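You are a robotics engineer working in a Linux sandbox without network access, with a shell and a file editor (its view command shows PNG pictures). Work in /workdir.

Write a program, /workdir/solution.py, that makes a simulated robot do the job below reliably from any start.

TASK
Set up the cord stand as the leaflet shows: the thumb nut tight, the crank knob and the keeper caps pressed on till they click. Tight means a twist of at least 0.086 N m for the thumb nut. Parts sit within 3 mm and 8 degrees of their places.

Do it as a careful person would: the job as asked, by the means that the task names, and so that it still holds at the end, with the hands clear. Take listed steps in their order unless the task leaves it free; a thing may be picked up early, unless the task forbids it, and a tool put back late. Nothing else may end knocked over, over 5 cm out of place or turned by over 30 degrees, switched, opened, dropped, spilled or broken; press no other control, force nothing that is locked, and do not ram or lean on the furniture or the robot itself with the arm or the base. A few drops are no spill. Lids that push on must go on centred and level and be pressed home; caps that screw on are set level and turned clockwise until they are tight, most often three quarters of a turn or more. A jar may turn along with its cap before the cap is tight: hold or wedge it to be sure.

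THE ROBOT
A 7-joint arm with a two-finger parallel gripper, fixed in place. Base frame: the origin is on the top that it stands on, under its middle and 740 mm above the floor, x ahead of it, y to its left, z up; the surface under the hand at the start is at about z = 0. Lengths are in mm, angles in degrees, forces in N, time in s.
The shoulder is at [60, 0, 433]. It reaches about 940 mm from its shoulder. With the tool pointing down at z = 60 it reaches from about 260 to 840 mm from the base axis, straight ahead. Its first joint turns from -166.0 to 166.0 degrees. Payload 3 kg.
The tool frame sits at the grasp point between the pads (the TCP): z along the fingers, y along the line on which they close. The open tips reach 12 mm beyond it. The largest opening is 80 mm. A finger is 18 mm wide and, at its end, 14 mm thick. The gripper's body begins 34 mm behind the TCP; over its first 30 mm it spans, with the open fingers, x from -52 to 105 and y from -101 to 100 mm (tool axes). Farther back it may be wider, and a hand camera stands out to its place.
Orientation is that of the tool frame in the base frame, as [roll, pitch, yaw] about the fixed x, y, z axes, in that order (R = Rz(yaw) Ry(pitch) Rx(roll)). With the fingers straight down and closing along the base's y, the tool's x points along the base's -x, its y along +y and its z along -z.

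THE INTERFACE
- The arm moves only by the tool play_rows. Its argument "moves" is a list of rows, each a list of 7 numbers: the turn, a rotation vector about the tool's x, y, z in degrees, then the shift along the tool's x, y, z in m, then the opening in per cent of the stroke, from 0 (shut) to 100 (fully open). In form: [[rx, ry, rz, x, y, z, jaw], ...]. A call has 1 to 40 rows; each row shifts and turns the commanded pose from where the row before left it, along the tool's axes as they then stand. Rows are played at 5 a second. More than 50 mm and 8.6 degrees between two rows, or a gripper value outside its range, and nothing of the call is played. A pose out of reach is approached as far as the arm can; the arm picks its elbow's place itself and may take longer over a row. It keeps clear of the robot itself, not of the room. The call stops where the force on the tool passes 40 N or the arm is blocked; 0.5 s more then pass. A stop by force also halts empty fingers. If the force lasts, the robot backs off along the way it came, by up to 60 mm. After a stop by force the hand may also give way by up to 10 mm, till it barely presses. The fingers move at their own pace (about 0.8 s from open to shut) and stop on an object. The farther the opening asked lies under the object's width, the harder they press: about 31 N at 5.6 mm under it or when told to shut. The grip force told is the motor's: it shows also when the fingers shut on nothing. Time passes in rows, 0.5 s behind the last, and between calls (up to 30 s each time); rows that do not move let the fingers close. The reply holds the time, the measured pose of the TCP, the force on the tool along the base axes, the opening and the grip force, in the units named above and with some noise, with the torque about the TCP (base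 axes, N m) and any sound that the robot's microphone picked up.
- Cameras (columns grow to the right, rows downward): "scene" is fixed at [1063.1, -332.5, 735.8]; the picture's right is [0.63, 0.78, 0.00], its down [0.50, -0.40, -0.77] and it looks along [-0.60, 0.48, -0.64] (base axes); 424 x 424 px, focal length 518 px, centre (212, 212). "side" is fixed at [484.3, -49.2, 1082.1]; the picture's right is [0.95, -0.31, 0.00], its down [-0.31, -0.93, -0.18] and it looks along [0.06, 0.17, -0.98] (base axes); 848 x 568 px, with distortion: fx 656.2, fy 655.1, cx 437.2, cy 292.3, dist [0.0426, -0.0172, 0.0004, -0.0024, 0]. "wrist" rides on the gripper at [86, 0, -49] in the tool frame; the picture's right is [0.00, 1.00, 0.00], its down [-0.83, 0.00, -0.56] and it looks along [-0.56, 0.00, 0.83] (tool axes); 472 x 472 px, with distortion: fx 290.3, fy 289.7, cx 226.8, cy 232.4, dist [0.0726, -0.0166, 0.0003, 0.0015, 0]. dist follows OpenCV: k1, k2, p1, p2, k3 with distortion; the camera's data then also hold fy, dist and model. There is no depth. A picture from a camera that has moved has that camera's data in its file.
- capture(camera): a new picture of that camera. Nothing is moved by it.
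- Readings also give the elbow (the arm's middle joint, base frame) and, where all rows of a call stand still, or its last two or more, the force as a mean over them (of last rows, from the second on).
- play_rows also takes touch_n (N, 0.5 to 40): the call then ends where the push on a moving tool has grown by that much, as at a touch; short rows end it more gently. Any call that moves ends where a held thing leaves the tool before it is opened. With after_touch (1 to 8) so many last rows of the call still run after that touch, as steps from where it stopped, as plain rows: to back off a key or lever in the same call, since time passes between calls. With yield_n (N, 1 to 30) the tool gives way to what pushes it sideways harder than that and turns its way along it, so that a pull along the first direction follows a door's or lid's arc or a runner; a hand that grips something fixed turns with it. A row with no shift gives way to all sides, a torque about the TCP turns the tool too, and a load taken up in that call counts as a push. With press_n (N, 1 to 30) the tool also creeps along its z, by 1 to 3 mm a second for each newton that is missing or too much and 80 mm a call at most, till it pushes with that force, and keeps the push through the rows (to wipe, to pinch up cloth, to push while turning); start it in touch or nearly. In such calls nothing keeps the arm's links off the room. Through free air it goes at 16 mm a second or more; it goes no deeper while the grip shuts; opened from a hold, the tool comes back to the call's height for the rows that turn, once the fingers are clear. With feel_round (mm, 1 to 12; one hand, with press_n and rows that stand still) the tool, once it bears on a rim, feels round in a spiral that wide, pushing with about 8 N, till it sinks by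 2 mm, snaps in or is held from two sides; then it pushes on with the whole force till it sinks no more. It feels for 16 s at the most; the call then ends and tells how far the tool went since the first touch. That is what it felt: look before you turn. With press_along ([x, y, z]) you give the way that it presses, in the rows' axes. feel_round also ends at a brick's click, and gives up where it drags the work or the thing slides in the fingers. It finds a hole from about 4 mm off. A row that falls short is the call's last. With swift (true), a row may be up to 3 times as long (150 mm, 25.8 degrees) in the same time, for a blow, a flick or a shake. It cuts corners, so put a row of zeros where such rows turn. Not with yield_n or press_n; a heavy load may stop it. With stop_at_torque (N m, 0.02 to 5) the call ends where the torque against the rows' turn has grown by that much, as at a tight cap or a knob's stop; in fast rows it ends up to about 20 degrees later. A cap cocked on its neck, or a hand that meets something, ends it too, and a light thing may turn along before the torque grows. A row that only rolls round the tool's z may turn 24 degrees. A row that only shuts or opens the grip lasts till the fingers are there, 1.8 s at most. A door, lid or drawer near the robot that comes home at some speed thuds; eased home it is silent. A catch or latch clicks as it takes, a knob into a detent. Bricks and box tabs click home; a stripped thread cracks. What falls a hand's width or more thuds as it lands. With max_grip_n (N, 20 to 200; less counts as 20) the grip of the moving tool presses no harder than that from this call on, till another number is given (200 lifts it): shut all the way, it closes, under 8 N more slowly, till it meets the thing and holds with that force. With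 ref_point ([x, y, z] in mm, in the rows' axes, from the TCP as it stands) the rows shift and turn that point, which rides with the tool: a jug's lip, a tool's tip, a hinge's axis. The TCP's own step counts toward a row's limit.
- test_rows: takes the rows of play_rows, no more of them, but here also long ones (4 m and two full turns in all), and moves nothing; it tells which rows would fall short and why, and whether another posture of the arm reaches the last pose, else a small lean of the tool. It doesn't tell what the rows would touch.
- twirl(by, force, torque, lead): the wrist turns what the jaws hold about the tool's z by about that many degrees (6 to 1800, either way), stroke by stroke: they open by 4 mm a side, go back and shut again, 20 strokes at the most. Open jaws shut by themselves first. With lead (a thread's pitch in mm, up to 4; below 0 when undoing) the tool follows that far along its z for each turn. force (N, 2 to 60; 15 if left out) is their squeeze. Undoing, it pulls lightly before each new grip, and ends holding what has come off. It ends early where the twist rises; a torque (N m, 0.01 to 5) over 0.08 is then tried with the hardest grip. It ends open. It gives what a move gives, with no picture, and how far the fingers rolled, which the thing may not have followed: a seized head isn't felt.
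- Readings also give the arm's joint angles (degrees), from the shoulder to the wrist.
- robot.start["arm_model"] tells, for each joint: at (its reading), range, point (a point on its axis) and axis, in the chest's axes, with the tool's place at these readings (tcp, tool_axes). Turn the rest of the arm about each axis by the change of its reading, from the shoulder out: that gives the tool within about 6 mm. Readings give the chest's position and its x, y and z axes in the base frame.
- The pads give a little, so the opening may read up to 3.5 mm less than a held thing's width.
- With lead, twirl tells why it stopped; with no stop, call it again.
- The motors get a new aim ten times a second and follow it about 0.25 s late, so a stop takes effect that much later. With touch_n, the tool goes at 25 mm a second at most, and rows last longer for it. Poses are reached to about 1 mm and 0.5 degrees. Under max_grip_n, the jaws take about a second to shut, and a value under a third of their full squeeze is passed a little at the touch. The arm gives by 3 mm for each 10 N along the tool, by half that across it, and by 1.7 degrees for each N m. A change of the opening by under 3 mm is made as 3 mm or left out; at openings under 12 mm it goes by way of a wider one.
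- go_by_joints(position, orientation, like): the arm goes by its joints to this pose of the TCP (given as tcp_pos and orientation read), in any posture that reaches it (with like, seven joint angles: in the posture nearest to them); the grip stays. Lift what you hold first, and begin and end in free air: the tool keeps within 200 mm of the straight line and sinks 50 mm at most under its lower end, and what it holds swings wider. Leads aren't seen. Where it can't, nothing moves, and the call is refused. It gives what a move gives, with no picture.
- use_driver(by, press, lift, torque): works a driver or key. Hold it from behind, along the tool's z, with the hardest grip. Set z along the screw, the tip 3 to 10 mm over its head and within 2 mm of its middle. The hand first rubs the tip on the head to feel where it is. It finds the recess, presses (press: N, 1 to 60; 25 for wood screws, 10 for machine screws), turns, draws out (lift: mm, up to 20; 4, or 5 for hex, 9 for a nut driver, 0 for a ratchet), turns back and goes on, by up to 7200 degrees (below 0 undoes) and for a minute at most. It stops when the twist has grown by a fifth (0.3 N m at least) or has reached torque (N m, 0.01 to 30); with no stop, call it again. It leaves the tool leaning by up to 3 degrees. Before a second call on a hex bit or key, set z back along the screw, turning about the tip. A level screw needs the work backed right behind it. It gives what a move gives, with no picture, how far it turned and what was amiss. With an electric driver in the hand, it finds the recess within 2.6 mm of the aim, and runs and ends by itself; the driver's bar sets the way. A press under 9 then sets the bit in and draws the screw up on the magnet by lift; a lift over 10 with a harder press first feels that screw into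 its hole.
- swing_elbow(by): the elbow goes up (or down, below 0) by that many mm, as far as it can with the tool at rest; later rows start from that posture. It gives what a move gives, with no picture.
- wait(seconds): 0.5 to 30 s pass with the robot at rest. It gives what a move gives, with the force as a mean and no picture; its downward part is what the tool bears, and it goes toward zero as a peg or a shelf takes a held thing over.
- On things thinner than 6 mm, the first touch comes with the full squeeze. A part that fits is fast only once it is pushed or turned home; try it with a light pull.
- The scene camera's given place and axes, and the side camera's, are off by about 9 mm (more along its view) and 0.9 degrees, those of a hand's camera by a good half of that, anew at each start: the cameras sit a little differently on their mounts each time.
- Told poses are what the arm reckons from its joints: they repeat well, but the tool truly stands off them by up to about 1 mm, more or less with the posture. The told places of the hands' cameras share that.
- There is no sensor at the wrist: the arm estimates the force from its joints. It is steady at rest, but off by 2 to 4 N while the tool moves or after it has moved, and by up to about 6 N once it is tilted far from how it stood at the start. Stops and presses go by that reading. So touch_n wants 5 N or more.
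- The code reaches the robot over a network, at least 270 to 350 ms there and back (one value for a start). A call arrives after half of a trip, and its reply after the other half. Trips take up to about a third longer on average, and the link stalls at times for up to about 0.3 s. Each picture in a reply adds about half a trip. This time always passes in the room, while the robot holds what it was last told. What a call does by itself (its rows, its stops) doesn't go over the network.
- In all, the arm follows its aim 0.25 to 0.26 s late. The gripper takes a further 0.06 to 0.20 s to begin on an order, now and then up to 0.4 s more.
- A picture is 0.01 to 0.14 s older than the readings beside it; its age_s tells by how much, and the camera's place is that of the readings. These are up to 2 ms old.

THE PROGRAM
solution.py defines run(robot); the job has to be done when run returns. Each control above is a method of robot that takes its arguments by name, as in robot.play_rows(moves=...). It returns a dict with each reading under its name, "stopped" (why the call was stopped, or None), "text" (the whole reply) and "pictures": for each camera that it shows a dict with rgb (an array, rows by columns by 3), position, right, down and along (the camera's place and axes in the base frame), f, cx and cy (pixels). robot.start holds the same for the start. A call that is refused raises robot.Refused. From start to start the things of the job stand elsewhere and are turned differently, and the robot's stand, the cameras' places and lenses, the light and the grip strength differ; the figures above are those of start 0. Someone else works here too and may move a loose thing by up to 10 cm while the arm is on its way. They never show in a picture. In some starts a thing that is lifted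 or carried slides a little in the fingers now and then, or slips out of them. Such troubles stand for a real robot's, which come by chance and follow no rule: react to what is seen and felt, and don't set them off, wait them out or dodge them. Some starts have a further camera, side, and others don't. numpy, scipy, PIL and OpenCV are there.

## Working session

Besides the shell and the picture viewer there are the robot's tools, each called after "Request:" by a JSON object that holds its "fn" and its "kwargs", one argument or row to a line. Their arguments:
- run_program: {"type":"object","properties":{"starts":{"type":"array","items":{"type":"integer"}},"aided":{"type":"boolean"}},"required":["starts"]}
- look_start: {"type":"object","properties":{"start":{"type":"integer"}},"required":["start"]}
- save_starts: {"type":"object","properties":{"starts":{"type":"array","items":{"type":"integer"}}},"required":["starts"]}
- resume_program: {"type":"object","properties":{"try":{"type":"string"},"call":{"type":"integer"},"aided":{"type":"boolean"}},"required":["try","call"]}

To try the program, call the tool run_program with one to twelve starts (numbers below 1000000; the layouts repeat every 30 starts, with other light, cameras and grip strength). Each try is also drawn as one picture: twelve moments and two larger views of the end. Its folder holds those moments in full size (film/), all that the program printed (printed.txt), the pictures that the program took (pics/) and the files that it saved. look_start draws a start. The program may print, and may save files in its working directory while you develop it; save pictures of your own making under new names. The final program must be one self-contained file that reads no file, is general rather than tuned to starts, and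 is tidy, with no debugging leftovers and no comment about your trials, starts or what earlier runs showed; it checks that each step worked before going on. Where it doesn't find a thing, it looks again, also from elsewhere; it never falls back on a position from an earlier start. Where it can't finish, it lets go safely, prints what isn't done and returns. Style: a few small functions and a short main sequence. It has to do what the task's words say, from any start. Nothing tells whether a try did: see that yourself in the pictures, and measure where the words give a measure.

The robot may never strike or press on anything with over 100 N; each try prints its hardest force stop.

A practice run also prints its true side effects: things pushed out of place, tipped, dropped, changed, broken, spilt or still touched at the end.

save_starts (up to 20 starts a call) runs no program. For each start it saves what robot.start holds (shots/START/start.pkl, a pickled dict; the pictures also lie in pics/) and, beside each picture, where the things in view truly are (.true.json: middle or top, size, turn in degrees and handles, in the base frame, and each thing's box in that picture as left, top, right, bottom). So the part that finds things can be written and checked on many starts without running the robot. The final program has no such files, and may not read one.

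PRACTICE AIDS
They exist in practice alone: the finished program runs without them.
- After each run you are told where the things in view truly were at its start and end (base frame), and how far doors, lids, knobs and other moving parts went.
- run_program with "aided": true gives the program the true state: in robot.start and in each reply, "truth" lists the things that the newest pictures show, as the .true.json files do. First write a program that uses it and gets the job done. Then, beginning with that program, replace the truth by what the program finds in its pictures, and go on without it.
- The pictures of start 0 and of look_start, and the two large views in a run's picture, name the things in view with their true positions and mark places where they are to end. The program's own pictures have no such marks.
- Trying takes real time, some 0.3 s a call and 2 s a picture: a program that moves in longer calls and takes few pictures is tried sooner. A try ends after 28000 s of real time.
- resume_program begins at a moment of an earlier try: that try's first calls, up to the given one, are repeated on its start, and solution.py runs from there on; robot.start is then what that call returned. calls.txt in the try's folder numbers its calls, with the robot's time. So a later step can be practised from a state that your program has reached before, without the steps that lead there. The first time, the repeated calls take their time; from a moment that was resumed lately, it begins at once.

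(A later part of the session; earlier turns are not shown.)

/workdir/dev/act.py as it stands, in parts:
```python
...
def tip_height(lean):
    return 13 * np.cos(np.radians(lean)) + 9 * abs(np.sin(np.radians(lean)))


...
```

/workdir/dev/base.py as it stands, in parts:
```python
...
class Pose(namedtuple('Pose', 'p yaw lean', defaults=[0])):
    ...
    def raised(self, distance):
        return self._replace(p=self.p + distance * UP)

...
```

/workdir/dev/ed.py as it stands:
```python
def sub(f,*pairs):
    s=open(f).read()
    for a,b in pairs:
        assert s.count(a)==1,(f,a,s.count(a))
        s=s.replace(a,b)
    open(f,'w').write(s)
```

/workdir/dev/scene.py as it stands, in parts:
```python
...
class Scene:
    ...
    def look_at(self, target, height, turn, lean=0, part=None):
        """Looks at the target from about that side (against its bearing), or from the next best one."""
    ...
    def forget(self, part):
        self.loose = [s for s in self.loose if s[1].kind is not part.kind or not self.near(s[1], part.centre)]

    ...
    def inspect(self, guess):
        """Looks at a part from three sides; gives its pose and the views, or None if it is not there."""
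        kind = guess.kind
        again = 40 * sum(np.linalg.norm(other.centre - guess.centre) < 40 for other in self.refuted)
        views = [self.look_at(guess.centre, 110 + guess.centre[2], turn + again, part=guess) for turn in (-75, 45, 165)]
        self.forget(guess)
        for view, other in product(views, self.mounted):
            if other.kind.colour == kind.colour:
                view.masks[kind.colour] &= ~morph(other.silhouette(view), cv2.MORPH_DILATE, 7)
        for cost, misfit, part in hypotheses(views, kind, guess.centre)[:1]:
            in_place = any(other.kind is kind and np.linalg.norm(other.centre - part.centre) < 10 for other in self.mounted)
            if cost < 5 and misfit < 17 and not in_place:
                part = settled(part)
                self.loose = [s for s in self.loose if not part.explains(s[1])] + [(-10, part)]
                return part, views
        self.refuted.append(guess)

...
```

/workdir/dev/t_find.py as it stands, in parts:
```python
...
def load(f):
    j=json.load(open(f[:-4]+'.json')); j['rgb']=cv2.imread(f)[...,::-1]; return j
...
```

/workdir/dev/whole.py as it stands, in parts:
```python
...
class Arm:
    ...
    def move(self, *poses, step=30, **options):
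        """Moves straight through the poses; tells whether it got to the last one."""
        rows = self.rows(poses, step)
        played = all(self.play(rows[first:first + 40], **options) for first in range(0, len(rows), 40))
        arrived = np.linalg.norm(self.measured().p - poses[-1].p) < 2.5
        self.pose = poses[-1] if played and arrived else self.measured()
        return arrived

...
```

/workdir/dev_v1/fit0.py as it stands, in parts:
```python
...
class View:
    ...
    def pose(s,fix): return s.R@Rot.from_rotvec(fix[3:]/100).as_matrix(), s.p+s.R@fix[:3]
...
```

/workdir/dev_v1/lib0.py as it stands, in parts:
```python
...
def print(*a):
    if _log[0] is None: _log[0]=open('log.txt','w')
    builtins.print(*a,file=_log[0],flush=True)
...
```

```bash
cd /workdir/dev && cat act.py; cat debug.py; cat mk.py
```

```text
from scene import *

# ---------------------------------------------------------------- grasps

# A way to take a part. opening: of the fingers on their way down; width: between them once shut; lay, height:
# the hand's lean and height for setting the part down; ready: it is held upright and can be mounted at once.
Grasp = namedtuple('Grasp', 'cost pose opening width lay height ready')
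LAST_RESORT = 150


def foot(kind):
    return STEM if kind is EYE else kind.height / 2


def tip_height(lean):
    return 13 * np.cos(np.radians(lean)) + 9 * abs(np.sin(np.radians(lean)))


def fittings(part, aim, width):
    """The grasp aimed at, kept off the floor, and for tight places narrower and higher ones: (cost, pose, opening).
    One with the very tips of the fingers is a last resort."""
    highest = part.centre[2] + max(0.3 * min(part.kind.height, 26) * abs(part.axis[2]) - 2, part.kind.grip - 12)
    spare = min(part.centre[2] + half_height(part.kind, part.tilt) - 2 - highest, 5)
    for opening, price in (width + 18, 0), (width + 9, 16):
        points = aim.p + hand_points(opening) @ aim.R.T
        least = max((floor_at(points, 2) + 1.5 - points[:, 2]).max(), 0)
        for lift in 0, 4, 8:
            excess = aim.p[2] + least + lift - tip_height(aim.lean) - highest
            if excess < 0 or excess < spare and not lift:
                yield price + least + 4 * lift + LAST_RESORT * (excess > 0), aim.raised(least + lift), opening


def yaws_along(direction, price):
    """The hand's yaws along that heading, either way round, each with a cost for being askew."""
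    return [(direction + side + skew, price * abs(skew)) for side in (0, 180) for skew in range(-30, 31, 15)]


def side_grasps(part, yaws):
    """Grasps across the part's axis. What is not upright is turned on the way to the work spot."""
    kind = part.kind
    steady = np.degrees(np.arctan2(kind.radius, kind.height / 2)) / 3
    goals = (0, 0), (90, 80), (-90, 80), (180, 130 * sided(kind))
    for (yaw, cost), lean, (goal, price) in product(yaws, LEANS, goals):
        tilt = np.degrees(np.arctan2(part.axis @ heading(yaw), part.axis[2]))
        lay = np.clip(lean + wrap(goal - tilt), LEANS[0] - 5 * (kind.height > 50), LEANS[-1])
        off = abs(wrap(tilt + lay - lean - goal))
        new_up, rest = tilted(yaw, lean - lay), half_height(kind, tilt + lay - lean)
        offset = kind.grip * part.axis * np.sign(part.axis @ tilted(yaw, lean) + 1e-6)
        shortfall = max(tip_height(lay) - rest - offset @ new_up, 0)
        if off <= steady and shortfall < 11.5:
            ready = lean == 0 and price == 0 and abs(wrap(tilt - goal)) < 1
            cost += price + shortfall + 10 * off / steady + (abs(lean) + abs(lay)) / 10 + (0 if ready else 30)
            aim = Pose(part.centre + offset + shortfall * new_up, yaw, lean)
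            for extra, pose, opening in fittings(part, aim, kind.gap):
                height = rest + (pose.p - part.centre) @ new_up
                yield Grasp(cost + extra, pose, opening, kind.gap, lay, height, ready and extra < LAST_RESORT)


def carrying_grasps(part, turns):
    """Grasps that bring a part to the work spot as it lies. turns: the hand's yaws against its axis."""
    kind = part.kind
    for turn, lean, shift in product(turns, LEANS[1::2], (0, -5, 5)):
        yaw, cost = azimuth(part.axis) + turn, 120 + abs(shift) + wrap(4 * turn) ** 2 / 240 + abs(lean) / 5
        span = round(2 * half_height(kind, np.degrees(np.arccos(part.axis @ heading(yaw + 90) / 1.0001))))
        for extra, pose, opening in fittings(part, Pose(part.centre + shift * heading(yaw), yaw, lean), span):
            height = half_height(kind, part.tilt) + pose.p[2] - part.centre[2]
            yield Grasp(cost + extra, pose, opening, min(kind.height, kind.gap), lean, height, False)


def eye_grasps(eye, stem):
    """A guide eye is handled as a rod, and taken by the faces of its ring or by the rim, whichever stand upright.
    To get it out of a tight place, the stem will do too."""
    by_faces = Part(EYE._replace(height=2 * STEM, hub=4), eye.centre, -stem)
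    by_rim = by_faces._replace(kind=by_faces.kind._replace(gap=2 * EYE.radius, grip=2))
    if stem[2] == -1:
        return [*side_grasps(by_faces, yaws_along(azimuth(eye.axis) + 90, 4)),
                *side_grasps(by_rim, [(azimuth(eye.axis) + side, 25) for side in (0, 180)])]
    pieces = [Part(EYE._replace(radius=4), eye.centre + along * stem, heading(azimuth(stem))) for along in (20, 32)]
    return [*side_grasps(by_rim if abs(eye.axis[2]) > 0.7 else by_faces, yaws_along(azimuth(stem), 4)),
            *(way for piece in pieces for way in carrying_grasps(piece, [turn for turn, _ in yaws_along(0, 0)]))]


def grasps(arm, part, crank):
    """All ways to take a round part; the wheel is taken so that its crank can end at +x."""
    yaws = [(yaw, 0) for yaw in range(0, 360, 15)]
    if 1 < part.tilt < 179:
        return [*side_grasps(part, yaws_along(azimuth(part.axis), 2)), *carrying_grasps(part, range(0, 360, 15))]
    if part.kind is WHEEL:
        yaws = [(crank + aim, arm.strain(Pose(np.array([*AXLE[:2], 100]), aim)) + abs(wrap(2 * aim)) / 10)
                for aim in (-45, -20, 0, 20, 45, 135, 160, 180, 200, 225)]
    return side_grasps(part, yaws)


# ---------------------------------------------------------------- taking and setting down

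def close_on(scene, pose, grasp):
    """Moves the open fingers to the pose and shuts them; opens them again unless they find the part's width.
    A part that is only to be set down may be held askew."""
    arm = scene.arm
    arm.grip(grasp.opening)
    if not (arm.move(pose.backed(15), step=5, touch_n=12) and arm.move(pose, step=1.5, touch_n=12)):
        raise Trouble('the fingers did not get down to the part')
    arm.grip(0)
    if not arm.holds(grasp.width) and not grasp.ready and grasp.width < arm.gap < grasp.opening - 8:
        grasp = grasp._replace(width=round(arm.gap + 1))
    if not arm.holds(grasp.width):
        arm.grip(grasp.opening)
        raise Trouble('the fingers did not find the part')
    scene.held = grasp


def check_held(scene):
    if not scene.arm.holds(scene.held.width):
        raise Trouble('the part has slipped')


def take(scene, part, ways):
    """Checks from just above that the part is still there, and grips it.
    A part that has been found at the same place before is only hidden if it does not show."""
    arm, ways = scene.arm, [way._replace(cost=way.cost + 60 * sum(map(way.pose.resembles, scene.tried))) for way in ways]
    scene.aimed_at.append(part.centre)
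    grasp = scene.go(ways, part, short=lambda pose: pose.backed(45))
    scene.tried.append(grasp.pose)
    if part.cover(scene.look()) < 0.3 and scene.tries(part) < 2:
        raise Trouble('the part is no longer there')
    close_on(scene, grasp.pose, grasp)
    scene.forget(part)
    arm.load = np.hypot(part.kind.radius, foot(part.kind) + part.kind.grip)
    return grasp


def let_go(scene):
    """Opens the fingers a little and lifts them clear."""
    arm = scene.arm
    if arm.opening == 0:
        arm.grip(arm.gap + 13)
    scene.held, arm.load = None, 0
    arm.move(arm.way_up(arm.pose)[0], step=15)


def wrist_turn(arm, goal):
    """How far the wrist turns on the way to the goal, and how far from its middle it ends."""
    now, then = (wrap(pose.yaw - arm.bearing(pose.p) - 45) for pose in (arm.pose, goal))
    return abs(then - now) + abs(then)


def set_down(scene, kind):
    """Puts the held part on a free spot of the table where the hand can come at it from all sides.
    A lying part is laid across the arm's reach, since the hand leans best to the sides."""
    arm, held, spots = scene.arm, scene.held, grid(range(-390, 451, 30), range(-260, 100, 30), 0)
    by_ends, options = kind is not EYE and abs(held.width - kind.gap) > 2, []
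    for spot in spots[floor_at(spots, 70) == 0]:
        cramped = (scene.clutter_at(circle(spot, UP, 140, 24)) > 0).any()
        cost = 40 * cramped + (99 - scene.room(spot[None])) / 2 + max(abs(arm.distance(spot) - 480) - 80, 0) / 4
        cost += np.linalg.norm(spot - arm.pose.p) / 15
        for turn in (-20, 0, 20, 180) if by_ends else (-90, 70, 90, 110):
            pose = Pose(spot + held.height * UP, arm.bearing(spot) + turn, held.lay)
            options.append((cost + wrist_turn(arm, pose) / 20, pose, held.width + 12))
    pose = scene.go(options, short=lambda pose: pose.raised(20))[1]
    arm.move(pose.raised(-1), step=1.5, touch_n=10)
    scene.expect(kind, arm.pose.p if arm.gap > 3 else arm.shut_at)
    let_go(scene)


def fetch(scene, kind):
    """Ends with such a part upright in the fingers. Gives the height of the grasp over the part's foot,
    and the yaws of the hand at which the part is turned as the leaflet shows."""
    for _ in range(5):
        part, views = scene.find(kind)
        crank = crank_angle(views, part) if kind is WHEEL else 0
        ways = eye_grasps(part, stem_direction(views, part)) if kind is EYE else grasps(scene.arm, part, crank)
        grasp = take(scene, part, ways)
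        if grasp.ready:
            across = 90 * (grasp.width == kind.gap)
            aims = {EYE: (across, across + 180), WHEEL: [grasp.pose.yaw - crank]}.get(kind, range(0, 360, 15))
            return grasp.pose.p[2] - part.centre[2] + foot(kind), aims
        set_down(scene, kind)
    raise Trouble('the part does not stay upright')


# ---------------------------------------------------------------- mounting

# A part, the post it goes on, the height of its foot there, and the push that it needs.
Step = namedtuple('Step', 'kind post seat push', defaults=[0])
STEPS = [*[Step(EYE, socket, 23, 15) for socket in SOCKETS],
         Step(DISC, STUD, 49), Step(DISC, STUD, 55), Step(SPRING, STUD, 61), Step(NUT, STUD, 83),
         Step(ROLLER, ROLLER_PIN, 49), Step(WHEEL, AXLE, 49), Step(KNOB, CRANK_PIN, 61, 22),
         *[Step(SPOOL, spindle, 23) for spindle in SPINDLES],
         *[Step(CAP, spindle, 80, 22) for spindle in SPINDLES], Step(CAP, AXLE, 73, 22)]
NUT_RUN, NUT_PITCH, NUT_TORQUE = 6, 1.0, 0.16


def lower(scene, step, hang, aims):
    """Lowers the held part onto its post. If it slips there, it may have dropped on, and is taken again."""
    arm, kind, post, width = scene.arm, step.kind, step.post, scene.held.width
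    seat, length = np.array([post.x, post.y, step.seat + hang]), post.top - step.seat
    options = [(wrist_turn(arm, Pose(seat, aim)) / 20, Pose(seat, aim), width + 12) for aim in aims]
    home = scene.go(options, Part(kind, seat, UP), short=lambda pose: pose.raised(length + 11))[1]
    arm.sounds = ''
    if arm.holds(width) and arm.move(home.raised(length - 5), step=1.3, touch_n=8):
        arm.move(home, step=2, touch_n=8)
    if not arm.holds(width) and np.hypot(*(arm.shut_at - seat)[:2]) < 15:
        close_on(scene, home.raised(4 * bool(kind.bevel)), scene.held)
    check_held(scene)
    return home


def push_home(scene, step, home):
    """Feels for the hole if the part bears on the post's tip, and pushes it home: caps and knob till they click."""
    arm, kind, length = scene.arm, step.kind, step.post.top - step.seat
    if arm.pose.p[2] > home.p[2] + length - 4:
        arm.press(10, feel_round=5)
    if step.push or arm.pose.p[2] > home.p[2] + 3:
        arm.press(step.push or 8)
    if kind.bevel and 'snap' not in arm.sounds:
        arm.press(30)
    check_held(scene)
    if 'snap' not in arm.sounds if kind.bevel else arm.pose.p[2] > home.p[2] + min(7, length / 2):
        arm.move(home.raised(length + 11), step=5)
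        raise Trouble('the part does not go on')


def tighten(arm):
    """Runs the nut down the stud until the twist has risen to the torque."""
    way = 0
    for _ in range(8):
        arm.reply = arm.robot.twirl(by=720, force=15, torque=NUT_TORQUE, lead=NUT_PITCH)
        arm.pose, arm.opening = arm.measured(), arm.gap
        way += NUT_PITCH * arm.reply['fingers rolled'] / 360
        if 'rose to the torque' in arm.reply['text'] and way > NUT_RUN / 2:
            return
    raise Trouble('the nut does not get tight')


def swing_crank(arm):
    """Leads the knob round to +x. The wheel may spin off as the grip ends, so the fingers first open only a little."""
    axle = np.array([AXLE.x, AXLE.y, arm.pose.p[2]])
    crank = arm.pose.p - axle
    turns = np.linspace(0, -azimuth(crank), int(abs(azimuth(crank)) / 8) + 2)
    arm.move(*[Pose(axle + spin(turn) @ crank, arm.pose.yaw + turn) for turn in turns], step=1.5, touch_n=10)
    arm.grip(KNOB.gap + 2.5)
    arm.play([arm.row()] * 8)
    arm.grip(KNOB.gap + 12)


def check_seated(scene, step):
    kind, post = step.kind, step.post
    centre = np.array([post.x, post.y, step.seat + foot(kind) - NUT_RUN * (kind is NUT)])
    part = Part(kind, centre, heading(0) if kind is EYE else UP)
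    views = [scene.look_at(centre, 150, turn, part=part) for turn in (-15, 105)]
    if max(part.cover(view) for view in views) < 0.3:
        raise Trouble('the part is not in its place')
    scene.mounted.append(part)
    scene.needed.remove(kind)
    scene.posts.append(Post(post.x, post.y, kind.radius, centre[2] + half_height(kind, part.tilt)))


def crank_pin(scene):
    wheel = Part(WHEEL, np.array([AXLE.x, AXLE.y, 55.0]), UP)
    views = [scene.look_at(wheel.centre, 150, turn, part=wheel) for turn in (-75, 45, 165)]
    x, y, _ = wheel.centre + CRANK_RADIUS * heading(crank_angle(views, wheel))
    return CRANK_PIN._replace(x=x, y=y)


def mount(scene, step):
    if step.kind is KNOB:
        step = step._replace(post=crank_pin(scene))
    home = lower(scene, step, *fetch(scene, step.kind))
    push_home(scene, step, home)
    if step.kind is NUT:
        tighten(scene.arm)
    if step.kind is KNOB:
        swing_crank(scene.arm)
        step = step._replace(post=CRANK_PIN)
    let_go(scene)
    check_seated(scene, step)


def empty_hand(scene, kind):
    """After a mishap: sets down what the fingers still hold, or notes where they lost it."""
    arm = scene.arm
    if arm.opening == 0 and arm.gap > 3:
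        return set_down(scene, kind)
    if scene.held:
        scene.expect(kind, arm.shut_at)
    let_go(scene)


def persist(scene, step):
    """Does the step, and begins it anew after a mishap."""
    scene.aimed_at, scene.tried = [], []
    for _ in range(10):
        try:
            return mount(scene, step)
        except Trouble as trouble:
            print(f'{step.kind.name}: {trouble}')
            empty_hand(scene, step.kind)
    raise Trouble(f'the {step.kind.name} could not be mounted')


def withdraw(scene):
    """Lowers whatever is still held till it bears, lets go and lifts the hand clear."""
    arm = scene.arm
    if arm.opening == 0 and arm.gap > 3:
        arm.move(arm.pose.raised(15 - arm.pose.p[2]), step=3, touch_n=10)
    let_go(scene)


def run(robot):
    scene = Scene(robot, [step.kind for step in STEPS])
    try:
        scene.explore()
        for step in STEPS:
            persist(scene, step)
        print('The cord stand is set up.')
    except (Trouble, robot.Refused) as trouble:
        print(f'Stopped: {trouble}. Not mounted:', ', '.join(kind.name for kind in scene.needed))
    withdraw(scene)
"""development only: wraps the solution's functions with logging"""
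import functools,time,traceback,pickle,numpy as np
from spy import Spy,log
def install(M,mods=()):
    S={}
    def loc(p): a=S['scene'].arm; return (np.array(p)-a.calib[:3])@a.turn
    def truth(kind,near):
        T=[t for t in (S['spy'].truth or []) if t['name'].split()[-1]==kind.name.split()[-1]]
        if not T: return 'no truth'
        t=min(T,key=lambda t:np.linalg.norm(loc(t['centre'])-near))
        return f"truth d={loc(t['centre'])-near} tilt {t.get('tilt')} yaw {M.wrap(t.get('yaw',0)-S['scene'].arm.calib[3]):.0f}"
    def fmt(x):
        if isinstance(x,M.Part): return f'{x.kind.name}@{x.centre} t{x.tilt:.0f} az{M.azimuth(x.axis):.0f}'
        if isinstance(x,M.Pose): return f'P({x.p} y{M.wrap(x.yaw):.0f} l{x.lean:.0f})'
        if isinstance(x,M.Grasp): return f'G(c{x.cost:.0f} {fmt(x.pose)} w{x.width}/{x.opening} lay{x.lay:.0f} h{x.height:.0f} {x.ready})'
        if isinstance(x,M.Step): return f'{x.kind.name} {x.seat}'
        if isinstance(x,M.Kind): return x.name
        if isinstance(x,(M.Scene,M.Arm)): return ''
        if isinstance(x,M.View): return 'V'
        if isinstance(x,(list,tuple,range)): return '['+' '.join(fmt(y) for y in list(x)[:6])+']'
        if isinstance(x,(float,np.floating)): return f'{x:.2f}'
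        return str(x)
    def wrap(owner,name,after=None,pre=True):
        f=getattr(owner,name,None)
        if f is None: return
        @functools.wraps(f)
        def g(*a,**k):
            if pre: log(f'> {name}',*map(fmt,a),f'[call {S["spy"].n}]')
            try: r=f(*a,**k)
            except M.Trouble as e: log(f'! {name} TROUBLE',e); raise
            if after: after(r,*a,**k)
            return r
        for o in (owner,)+(tuple(mods) if owner is M else ()):
            if hasattr(o,name): setattr(o,name,g)
    init=M.Scene.__init__
    def ini(self,robot,n): S['scene']=self; init(self,robot,n)
    M.Scene.__init__=ini
    def explored(r,sc):
        log('calib',np.round(sc.arm.calib,2).tolist()); log('loose',[f'{d:.1f} '+fmt(p) for d,p in sc.loose])
        import cv2; cv2.imwrite('clutter.png',np.uint8(np.clip(sc.clutter,0,255))[::-1])
    wrap(M.Scene,'explore',explored)
    def hyp(r,views,kind,near):
        log('  hyp',' | '.join(f'c{h[0]:.1f} m{h[1]:.1f} t{h[2].tilt:.0f}' for h in r[:3]),fmt(r[0][2])+' '+truth(kind,r[0][2].centre) if r else '')
        S.setdefault('hyp',[]).append((kind.name,near,[v.picture for v in views],S['spy'].truth))
    wrap(M,'hypotheses',hyp,False)
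    wrap(M.Scene,'inspect'); wrap(M.Scene,'survey')
    wrap(M.Part,'cover',lambda r,p,v:log(f'  cover {r:.2f}',fmt(p),truth(p.kind,p.centre)),False)
    for n in 'mount set_down lower push_home tighten check_seated empty_hand'.split(): wrap(M,n)
    wrap(M,'take',None,False)
    wrap(M.Scene,'carry',lambda r,sc,g: log('  carry',r,fmt(g),f'd{sc.arm.distance(g.p):.0f} rel{M.wrap(g.yaw-sc.arm.bearing(g.p),-135):.0f}',np.round(sc.arm.reply['joint angles']).tolist(),'' if r else sc.arm.reply['stopped']),False)
    wrap(M,'stem_direction',lambda r,v,e:S.__setitem__('stem',r) or log('  stem',np.round(r,2).tolist(),f'az{M.azimuth(r):.0f}',truth(e.kind,e.centre)),False)
    import json,os
    cfg=json.load(open('/workdir/dev/inject.json'))
    if 'steps' in cfg: M.STEPS[:]=[M.STEPS[i] for i in cfg['steps']]
    if cfg.get('flick'):
        mount0=M.mount
        def mount(sc,step):
            mount0(sc,step)
            if step.kind is not M.KNOB: return
            arm=sc.arm
            def wheel():
                arm.look(); return loc([t for t in S['spy'].truth if t['name'].endswith('knob')][0]['centre'])
            log('FLICK first',wheel()-[108,20,74])
            for yaw in 0,30,60,90,120,150,180,210:
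                pose=M.Pose(wheel()+[0,0,6],yaw)
                if arm.strain(pose)>40 or not arm.travel(pose.raised(30),pose,34): continue
                arm.move(pose,step=3); arm.grip(0); arm.press(22); M.swing_crank(arm); M.let_go(sc)
                log('FLICK',yaw,wheel()-[108,20,74])
        M.mount=mount
    play=M.Arm.play
    def iplay(arm,rows,**k):
        sc=S['scene']
        if cfg and sc.held and arm.opening==0 and arm.gap>3 and not k and len(rows)>1 and S.get('drops',0)<cfg['max']:
            rng=S.setdefault('rng',np.random.default_rng(int(abs(arm.robot.start['tcp_pos'][0])*10)+cfg['seed']))
            if rng.random()<cfg['p']*min(len(rows),30)/30 and S.setdefault('per',{}).get(S['kind'],0)<cfg['per']:
                S['drops']=S.get('drops',0)+1; S['per'][S['kind']]=S['per'].get(S['kind'],0)+1
                n=rng.integers(len(rows)); o=min((arm.gap+6)/0.8,100)
                opened=[r[:6]+[o] for r in rows[n:n+2]]
                arm.robot.play_rows(moves=rows[:n]+opened+[[0]*6+[o]]*2)
                arm.reply=dict(arm.robot.play_rows(moves=[[0]*7]),stopped='the held thing left the tool'); arm.shut_at=arm.measured().p
                log('! DROP',S['kind'],fmt(arm.measured()),f'row {n}/{len(rows)}')
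                return False
        return play(arm,rows,**k)
    M.Arm.play=iplay
    fetch=M.fetch
    def fe(scene,kind): S['kind']=kind.name; return fetch(scene,kind)
    M.fetch=fe
    wrap(M.Scene,'go',lambda r,*a,**k: isinstance(r,M.Grasp) and log('> take',fmt(r),f'd{S["scene"].arm.distance(r.pose.p):.0f} rel{M.wrap(r.pose.yaw-S["scene"].arm.bearing(r.pose.p),-135):.0f} [call {S["spy"].n}]'),False)
    go=M.Scene.go
    def go2(sc,options,target=None,**k):
        options=list(options)
        try: return go(sc,options,target,**k)
        except M.Trouble:
            log('  nogo',len(options),'options',fmt(target),'near:',[f'{d:.0f} '+fmt(p) for d,p in sc.loose if target and np.hypot(*(p.centre-target.centre)[:2])<90])
            S.setdefault('nogo',[]).append(dict(loose=[(d,p.kind.name,p.centre,p.axis) for d,p in sc.loose],posts=[tuple(p) for p in sc.posts],target=target and (target.kind.name,target.centre,target.axis),stem=S.get('stem')))
            raise
    M.Scene.go=go2
    wrap(M.Arm,'travel',lambda r,arm,goal,last,o: r or log('  travel refused',fmt(last),f'd{arm.distance(last.p):.0f} rel{M.wrap(last.yaw-arm.bearing(last.p),-135):.0f}'),False)
    wrap(M,'crank_angle',lambda r,v,w:log('  crank',r,truth(w.kind,w.centre)),False)
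    look=M.Arm.look
    def lk(self):
        v=look(self)
        K=S.setdefault('known',{})
        for t in S['spy'].truth or []:
            n=t['name'].split()[-1]; c=np.array(t['centre'])
            if n in('spool','knob','cap','wheel','roller','spring','nut','eye','disc') and not any(np.linalg.norm(c-k)<2.5 for k in K.setdefault(n,[])):
                K[n].append(c); p=loc(c)
                if S['scene'].balance is not None and np.linalg.norm(p-self.measured().p)>32 and not(abs(p[0])<125 and abs(p[1])<60 and p[2]>40): log('  NEW',n,p,t.get('tilt'),f'[call {S["spy"].n}]')
        if self.opening==0 and S['spy'].truth:
            m=self.measured(); T=[t for t in S['spy'].truth if np.linalg.norm(loc(t['centre'])-m.p)<32]
            log('  inhand',[(t['name'],(loc(t['centre'])-m.p)@m.R,t.get('tilt')) for t in T],'tcp err',m.p-self.pose.p)
        return v
    M.Arm.look=lk
    if cfg.get('extra'):
        ch=M.check_held
        def chk(scene):
            arm=scene.arm
            S.setdefault('held',[]).append((S['kind'],S['spy'].n,arm.look().picture,arm.measured(),S['spy'].truth,arm.reply['finger_gap'])); return ch(scene)
        M.check_held=chk
    def run(robot):
        S['spy']=Spy(robot); t=time.process_time()
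        try: M.run(S['spy'])
        except Exception: log(traceback.format_exc()); raise
        finally:
            log('cpu',time.process_time()-t)
            if S.get('scene') is not None: pickle.dump(dict(calib=S['scene'].arm.calib,balance=S['scene'].balance,hyp=S.get('hyp'),nogo=S.get('nogo'),clutter=S['scene'].clutter,start={k:v for k,v in robot.start.items() if k!='pictures'},seat=S.get('seat'),held=[(a,b,c,tuple(d),e,f) for a,b,c,d,e,f in S.get('held',[])]),open('data.pkl','wb'))
    return run
"""python3 mk.py dev|final : builds /workdir/solution.py"""
import re,sys
src=''
for n in 'base arm vis scene act'.split():
    s=open(f'/workdir/dev/{n}.py').read()
    src+=re.sub(r'^from (base|arm|vis|scene) import \*\n','\n',s)
src=re.sub(r'\n{4,}','\n\n\n',src)
if sys.argv[1]=='final': open('/workdir/solution.py','w').write(src)
else:
    open('/workdir/dev/whole.py','w').write(src)
    open('/workdir/solution.py','w').write("import sys\nsys.path.insert(0,'/workdir/dev')\nimport whole,debug\n_run=debug.install(whole)\ndef run(robot): _run(robot)\n")
# smoke test
import pickle,types,numpy as np,builtins,ast
M=types.ModuleType('m'); exec(src,M.__dict__)
names={n.id for n in ast.walk(ast.parse(src)) if isinstance(n,ast.Name) and isinstance(n.ctx,ast.Load)}
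local={n.id for n in ast.walk(ast.parse(src)) if isinstance(n,ast.Name) and not isinstance(n.ctx,ast.Load)}|{n.arg for n in ast.walk(ast.parse(src)) if isinstance(n,ast.arg)}|{n.name for n in ast.walk(ast.parse(src)) if isinstance(n,(ast.FunctionDef,ast.ExceptHandler))}
print('undefined:',names-local-set(M.__dict__)-set(dir(builtins)),'lines',src.count('\n'),'longest',max(map(len,src.split('\n'))))
sc=M.Scene(types.SimpleNamespace(start=pickle.load(open('/workdir/shots/0/start.pkl','rb'))),[])
sc.expect(M.CAP,np.array([1.,2,3]))
for k in M.DISC,M.SPRING,M.NUT,M.ROLLER,M.WHEEL,M.KNOB,M.SPOOL,M.CAP:
    for t in 0,20,90,180: list(M.grasps(sc.arm,M.Part(k,np.array([0,-200,M.half_height(k,t)]),M.tilted(30,t)),0))
print('eye',[min(((round(g.cost),g.pose.lean,round(g.lay),round(g.height),g.width) for g in M.eye_grasps(M.Part(M.EYE,np.array([0,-200.,z]),a),s)),default=None) for z,a,s in ((38,M.heading(0),-M.UP),(4,M.UP,M.heading(0)),(9,M.heading(0),M.tilted(90,98)))])
```

```bash
cd /workdir && ls runs | tail -4; ls runs/052* | head -30; d=$(ls -d runs/05[0-2]*/*172* 2>/dev/null | head -1); echo $d; grep -n -B6 -A6 "nogo" $d/log.txt | cut -c1-220 | head -60
```

```text
052_start166
052_start167
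052_start172
052_start177
runs/052_start149:
calls.txt
clutter.png
data.pkl
film
film.png
log.txt
pics
printed.txt
solution.py

runs/052_start151:
calls.txt
clutter.png
data.pkl
film
film.png
log.txt
pics
printed.txt
solution.py

runs/052_start154:
calls.txt
data.pkl
film
film.png
log.txt
pics
printed.txt
grep: /log.txt: No such file or directory
```

```bash
cd /workdir && d=runs/052_start172; grep -n -m1 -B30 -A8 "nogo" $d/log.txt | cut -c1-240
```

```text
891-   #725 go_by_joints 0  t=1429 [409.0, 294.6, 169.9] F [0.8, -1.1, 0.6] gap 80.0 0.0 J [40, 16, 0, 145, -1, 19, -79] 
892-   #726 play_rows 1  t=1430 [409.1, 294.6, 169.9] F [0.8, -1.0, 0.6] gap 69.0 0.1 J [40, 16, 0, 145, -1, 19, -79] 
893-   #728 play_rows 4  t=1432 [409.5, 294.2, 96.2] F [-0.1, -1.3, 2.5] gap 69.0 0.1 J [40, 29, 0, 142, -2, 9, -78] 
894-> take G(c0 P([  -2.4 -203.2   51.5] y-105 l0) w51/69 lay0 h52 True) d457 rel80 [call 728]
895-  cover 0.98 cord spool@[  -2.4 -203.2   27.5] t0 az0 truth d=[0.6 0.3 0.5] tilt 0 yaw -70
896-   #730 play_rows 6 {'touch_n': 12} t=1435 [409.1, 294.8, 66.4] F [0.0, 0.4, 2.7] gap 69.0 0.2 J [40, 34, 0, 140, -2, 6, -78] 
897-   #731 play_rows 10 {'touch_n': 12} t=1438 [409.2, 294.9, 51.3] F [1.5, 0.3, 1.9] gap 69.0 0.1 J [40, 37, 0, 138, -3, 5, -78] 
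898-   #732 play_rows 1  t=1440 [409.3, 295.0, 51.6] F [1.5, 0.4, 1.8] gap 50.6 28.4 J [40, 37, 0, 138, -3, 5, -78] 
899-> lower  cord spool 23 51.50 [0 15 30 45 60 75] [call 732]
900-   #733 play_rows 5  t=1442 [409.0, 294.6, 84.1] F [0.6, 0.2, 1.0] gap 50.6 27.8 J [39, 31, 0, 141, -3, 8, -78] 
901-   #734 play_rows 15  t=1445 [648.1, 191.6, 153.6] F [1.3, 0.6, 0.2] gap 50.6 28.1 J [26, 37, -8, 111, 9, 33, -63] 
902-  carry True P([-98.   38.  153.5] y-150 l0) d618 rel57 [26.0, 37.0, -8.0, 111.0, 9.0, 33.0, -63.0] 
903-   #736 play_rows 13 {'touch_n': 8} t=1449 [647.9, 192.3, 138.2] F [1.3, 1.4, 0.8] gap 50.6 27.9 J [26, 38, -8, 110, 9, 31, -63] 
904-   #737 play_rows 32 {'touch_n': 8} t=1456 [647.9, 191.9, 74.6] F [1.0, -0.3, 3.6] gap 50.6 27.9 J [25, 47, -7, 107, 11, 26, -64] 
905-> push_home  cord spool 23 P([-98.   38.   74.5] y-150 l0) [call 737]
906-   #738 play_rows 1  t=1458 [648.0, 191.9, 73.7] F [0.8, 0.1, 2.2] gap 63.6 0.0 J [25, 47, -6, 107, 11, 27, -64] 
907-   #739 play_rows 6  t=1460 [647.3, 192.0, 163.3] F [0.8, -0.1, 0.6] gap 63.6 0.0 J [26, 35, -8, 111, 8, 34, -63] 
908-> check_seated  cord spool 23 [call 739]
909-   #740 play_rows 2  t=1461 [647.4, 191.7, 169.3] F [1.6, -0.3, 0.8] gap 63.6 0.0 J [26, 35, -8, 111, 8, 35, -63] 
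910-   #741 go_by_joints 0  t=1464 [633.5, 190.8, 170.2] F [2.0, 0.3, 1.2] gap 63.6 0.2 J [18, 32, 0, 115, 0, 33, 16] 
911-   #742 play_rows 1  t=1466 [633.4, 190.8, 170.0] F [1.9, 0.3, 1.2] gap 79.6 0.1 J [18, 32, 0, 115, 0, 33, 16] 
912-   #744 play_rows 2  t=1467 [633.9, 191.0, 150.2] F [0.6, 0.4, 1.6] gap 79.6 0.1 J [18, 35, 0, 114, 0, 31, 16] 
913-   #746 play_rows 2  t=1469 [633.3, 190.6, 170.1] F [2.3, 0.7, 0.6] gap 79.6 0.1 J [18, 32, 0, 115, 0, 33, 16] 
914-   #747 go_by_joints 0  t=1473 [655.3, 179.7, 169.8] F [0.8, 0.5, 2.6] gap 79.6 0.1 J [15, 35, 2, 111, -2, 35, -105] 
915-   #749 play_rows 2  t=1475 [655.3, 180.7, 150.2] F [0.4, 0.1, 3.5] gap 79.6 0.0 J [15, 37, 2, 110, -2, 33, -104] 
916-  cover 0.95 cord spool@[-98.   38.   50.5] t0 az0 truth d=[-0.6  0.2  0.5] tilt 0 yaw -115
917-  cover 0.96 cord spool@[-98.   38.   50.5] t0 az0 truth d=[-0.6  0.2  0.5] tilt 0 yaw -115
918-> mount  cord spool 23 [call 750]
919-> inspect  cord spool@[-553.8 -227.6   27.5] t0 az0 [call 750]
920-! go TROUBLE the hand has no room or does not reach there
921:  nogo 126 options None near: []
922-! inspect TROUBLE the hand has no room or does not reach there
923-! mount TROUBLE the hand has no room or does not reach there
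924-> empty_hand  cord spool [call 750]
925-   #751 play_rows 2  t=1478 [655.2, 180.0, 169.7] F [0.6, -0.4, 1.2] gap 79.6 0.0 J [14, 35, 2, 111, -2, 35, -104] 
926-> mount  cord spool 23 [call 751]
927-> inspect  cord spool@[-553.8 -227.6   27.5] t0 az0 [call 751]
928-! go TROUBLE the hand has no room or does not reach there
929-  nogo 126 options None near: []
```

```bash
cd /workdir && d=runs/052_start172; grep -n -i "spool" $d/log.txt | grep -v "cover\|hyp" | cut -c1-260 | head -50; cd dev; python3 - <<'E'
import pickle,numpy as np
np.set_printoptions(precision=0,suppress=True)
D=pickle.load(open('/workdir/runs/052_start172/data.pkl','rb'))
print(D['calib'])
for l in D['nogo'][0]['loose']: print(l[0],l[1],l[2])
E
```

```text
89:loose ['-9.0 tension disc@[178. -20.  19.] t0 az0', '-9.0 tension disc@[233. -20.  19.] t0 az0', '6.3 spring@[ 40.9 -88.4  17. ] t0 az0', '4.2 tension disc@[-181.   101.6   12. ] t0 az0', '1.9 cord spool@[-280.6  110.3   36.5] t0 az0', '0.9 cord spool@[-183
750:> mount  cord spool 23 [call 589]
751:> inspect  cord spool@[-183.   106.5   36.5] t0 az0 [call 589]
777:> lower  cord spool 23 51.50 [0 15 30 45 60 75] [call 614]
791:> empty_hand  cord spool [call 625]
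793:> mount  cord spool 23 [call 626]
794:> inspect  cord spool@[-97.6  38.7  50.5] t0 az0 [call 626]
799:  NEW spool [-283.2  116.8   37. ] 7 [call 632]
800:  NEW spool [-251.3   76.4   34. ] 90 [call 632]
809:> inspect  cord spool@[-280.6  110.3   36.5] t0 az0 [call 642]
833:> set_down  cord spool [call 666]
843:> inspect  cord spool@[-197.6   67.5   36.5] t0 az0 [call 675]
868:> set_down  cord spool [call 701]
875:> inspect  cord spool@[   0.  -200.    27.5] t0 az0 [call 707]
880:  NEW spool [-295.2  111.8   37. ] 0 [call 713]
881:  NEW spool [  -1.8 -202.9   28. ] 0 [call 713]
899:> lower  cord spool 23 51.50 [0 15 30 45 60 75] [call 732]
905:> push_home  cord spool 23 P([-98.   38.   74.5] y-150 l0) [call 737]
908:> check_seated  cord spool 23 [call 739]
918:> mount  cord spool 23 [call 750]
919:> inspect  cord spool@[-553.8 -227.6   27.5] t0 az0 [call 750]
924:> empty_hand  cord spool [call 750]
926:> mount  cord spool 23 [call 751]
927:> inspect  cord spool@[-553.8 -227.6   27.5] t0 az0 [call 751]
932:> empty_hand  cord spool [call 751]
933:> mount  cord spool 23 [call 751]
934:> inspect  cord spool@[-553.8 -227.6   27.5] t0 az0 [call 751]
939:> empty_hand  cord spool [call 751]
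940:> mount  cord spool 23 [call 751]
941:> inspect  cord spool@[-553.8 -227.6   27.5] t0 az0 [call 751]
946:> empty_hand  cord spool [call 751]
947:> mount  cord spool 23 [call 751]
948:> inspect  cord spool@[-553.8 -227.6   27.5] t0 az0 [call 751]
953:> empty_hand  cord spool [call 751]
954:> mount  cord spool 23 [call 751]
955:> inspect  cord spool@[-553.8 -227.6   27.5] t0 az0 [call 751]
960:> empty_hand  cord spool [call 751]
961:> mount  cord spool 23 [call 751]
962:> inspect  cord spool@[-553.8 -227.6   27.5] t0 az0 [call 751]
967:> empty_hand  cord spool [call 751]
968:> mount  cord spool 23 [call 751]
969:> inspect  cord spool@[-553.8 -227.6   27.5] t0 az0 [call 751]
974:> empty_hand  cord spool [call 751]
975:> mount  cord spool 23 [call 751]
976:> inspect  cord spool@[-553.8 -227.6   27.5] t0 az0 [call 751]
981:> empty_hand  cord spool [call 751]
982:> mount  cord spool 23 [call 751]
983:> inspect  cord spool@[-553.8 -227.6   27.5] t0 az0 [call 751]
988:> empty_hand  cord spool [call 751]
[551. 149.   0. 225.   5.  -2.  12.  -0.   0.   0.]
4.2407699170541395 cord spool [-554. -228.   28.]
1.6051318782671902 keeper cap [206. -22.  17.]
-0.13105827905234957 keeper cap [-300.  -75.   17.]
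0.5852212829928449 keeper cap [-359.  -72.    8.]
0.4718833487091332 keeper cap [-112. -180.    8.]
```

```bash
cd /workdir/dev && cat ed.py fs.sh; python3 - <<'E'
from ed import sub
sub('scene.py',("""        views = [self.look_at(guess.centre, 110 + guess.centre[2], turn + again, part=guess) for turn in (-75, 45, 165)]
        self.forget(guess)
""","""        try:
            views = [self.look_at(guess.centre, 110 + guess.centre[2], turn + again, part=guess) for turn in (-75, 45, 165)]
        except Trouble:
            views = []
        self.forget(guess)
"""),('''gives its pose and the views, or None if it is not there."""''','''gives its pose and the views, or None if it is not seen there."""'''))
E
grep -n -B14 -A5 "STOP\|force on\|passed 40" /workdir/runs/052_start167/log.txt | cut -c1-200 | head -80
```

```text
def sub(f,*pairs):
    s=open(f).read()
    for a,b in pairs:
        assert s.count(a)==1,(f,a,s.count(a))
        s=s.replace(a,b)
    open(f,'w').write(s)
#!/bin/bash
# force stops of a run, with the step they fell in
for d in /workdir/runs/$1_start*; do awk -v d=$(basename $d) '/^> /{s=$0} /^> mount/{m=$0} /passed its limit|blocked/{print d, m, "|", s, "|", substr($0,1,150)}' $d/log.txt | sed -E 's/ J \[[^]]*\].*//; s/ +/ /g' | cut -c1-260; done
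832-   #718 play_rows 2  t=1420 [437.3, 103.1, 169.8] F [2.7, 1.7, -0.9] gap 79.8 0.0 J [14, 10, 1, 157, -1, 14, -165] 
833-   #719 go_by_joints 0  t=1428 [415.8, 78.4, 169.8] F [1.2, 3.1, 0.0] gap 79.8 0.1 J [15, 7, -2, 162, 2, 11, 104] 
834-   #720 play_rows 1  t=1429 [415.8, 78.5, 169.7] F [1.5, 2.8, -0.1] gap 37.8 0.0 J [15, 7, -2, 162, 2, 11, 104] 
835-   #722 play_rows 7  t=1432 [415.6, 77.8, 55.3] F [-0.1, 3.6, 1.6] gap 37.8 0.1 J [-29, 39, 34, 144, 83, 10, 8] 
836-> take G(c33 P([ -90.3 -133.8   16.7] y-92 l30) w20/38 lay-0 h14 False) d371 rel-108 [call 722]
837-  cover 0.78 keeper cap@[ -90.2 -131.    12. ] t30 az-92 truth d=[-1.6  0.3  0. ] tilt 30 yaw -86
838-   #724 play_rows 7 {'touch_n': 12} t=1435 [416.7, 93.3, 29.6] F [0.7, 3.2, 0.4] gap 37.8 0.0 J [-27, 46, 34, 139, 90, 6, 0] 
839-   #725 play_rows 11 {'touch_n': 12} t=1438 [416.4, 101.3, 16.5] F [-1.3, 3.5, 2.1] gap 37.8 0.0 J [-26, 49, 34, 137, 95, 5, -4] 
840-   #726 play_rows 1  t=1439 [416.5, 101.3, 16.5] F [-1.4, 3.6, 2.2] gap 19.1 22.2 J [-26, 49, 34, 137, 95, 5, -4] 
841-> set_down  keeper cap [call 726]
842-   #727 play_rows 5  t=1442 [415.9, 100.8, 53.7] F [0.6, 3.0, -0.6] gap 19.1 22.7 J [-27, 41, 36, 142, 88, 7, 6] 
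843-   #728 play_rows 27  t=1448 [507.0, 34.5, 33.2] F [0.1, 2.5, 0.0] gap 19.1 21.8 J [-4, 40, 3, 137, -28, 3, -48] 
844-  carry True P([   0.  -200.    33.5] y74 l-0) d448 rel70 [-4.0, 40.0, 3.0, 137.0, -28.0, 3.0, -48.0] 
845-   #730 play_rows 14 {'touch_n': 10} t=1452 [507.0, 34.8, 13.2] F [0.6, 1.8, 2.0] gap 19.1 22.5 J [-2, 44, 1, 135, -28, 1, -48] 
846:   #731 play_rows 1  t=1453 [506.7, 34.6, 12.7] F [0.1, 2.2, -2.3] gap 32.1 0.0 J [-2, 44, 1, 135, -28, 1, -48] ['stops so far: 1, the hardest at 40 N', 'stopped in row 1: the force on the tool pa
847-   #732 play_rows 6  t=1455 [507.0, 35.0, 102.9] F [0.0, 1.0, -2.0] gap 32.1 0.1 J [-10, 28, 10, 143, -25, 10, -51] ['stops so far: 1, the hardest at 40 N']
848-> inspect  keeper cap@[   0. -200.    8.] t0 az0 [call 732]
849-   #733 play_rows 4  t=1457 [507.2, 35.6, 170.1] F [0.7, 3.1, -1.3] gap 32.1 0.0 J [-18, 16, 20, 146, -18, 19, -57] ['stops so far: 1, the hardest at 40 N']
850-   #734 go_by_joints 0  t=1461 [499.5, 54.6, 169.5] F [0.3, 1.6, -0.5] gap 32.1 0.0 J [9, 15, -2, 148, 1, 18, 77] ['stops so far: 1, the hardest at 40 N']
851-   #735 play_rows 1  t=1463 [499.6, 54.6, 169.5] F [0.6, 1.6, -0.5] gap 80.0 0.0 J [9, 15, -2, 148, 1, 18, 77] ['stops so far: 1, the hardest at 40 N']
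```

```bash
cd /workdir/dev && python3 - <<'E'
from ed import sub
sub('act.py',("""    arm.move(pose.raised(-1), step=1.5, touch_n=10)
""","""    arm.move(pose.raised(max(-1, tip_height(held.lay) + 0.7 - held.height)), step=1.5, touch_n=10)
"""))
E
python3 mk.py dev; cat sm.sh
```

```text
undefined: set() lines 1333 longest 126
eye [(0, 0, 0, 44, 8), (51, 50, -40, 40, 18), (44, 50, -32, 45, 8)]
#!/bin/bash
# short summary of the logs of a run
for d in /workdir/runs/$1_start*; do echo "== $(basename $d) refused $(grep -c 'travel refused' $d/log.txt) takes $(grep -c '> take' $d/log.txt) $(grep '^cpu' $d/log.txt | cut -c1-8)"; grep -E "^! (mount|explore)|Error|thud|left the tool|stops so far: .*[0-9] N'\]|crack" $d/log.txt | grep -v "stops so far" | cut -c1-${2:-170} | uniq -c | head -${3:-8}; done
```

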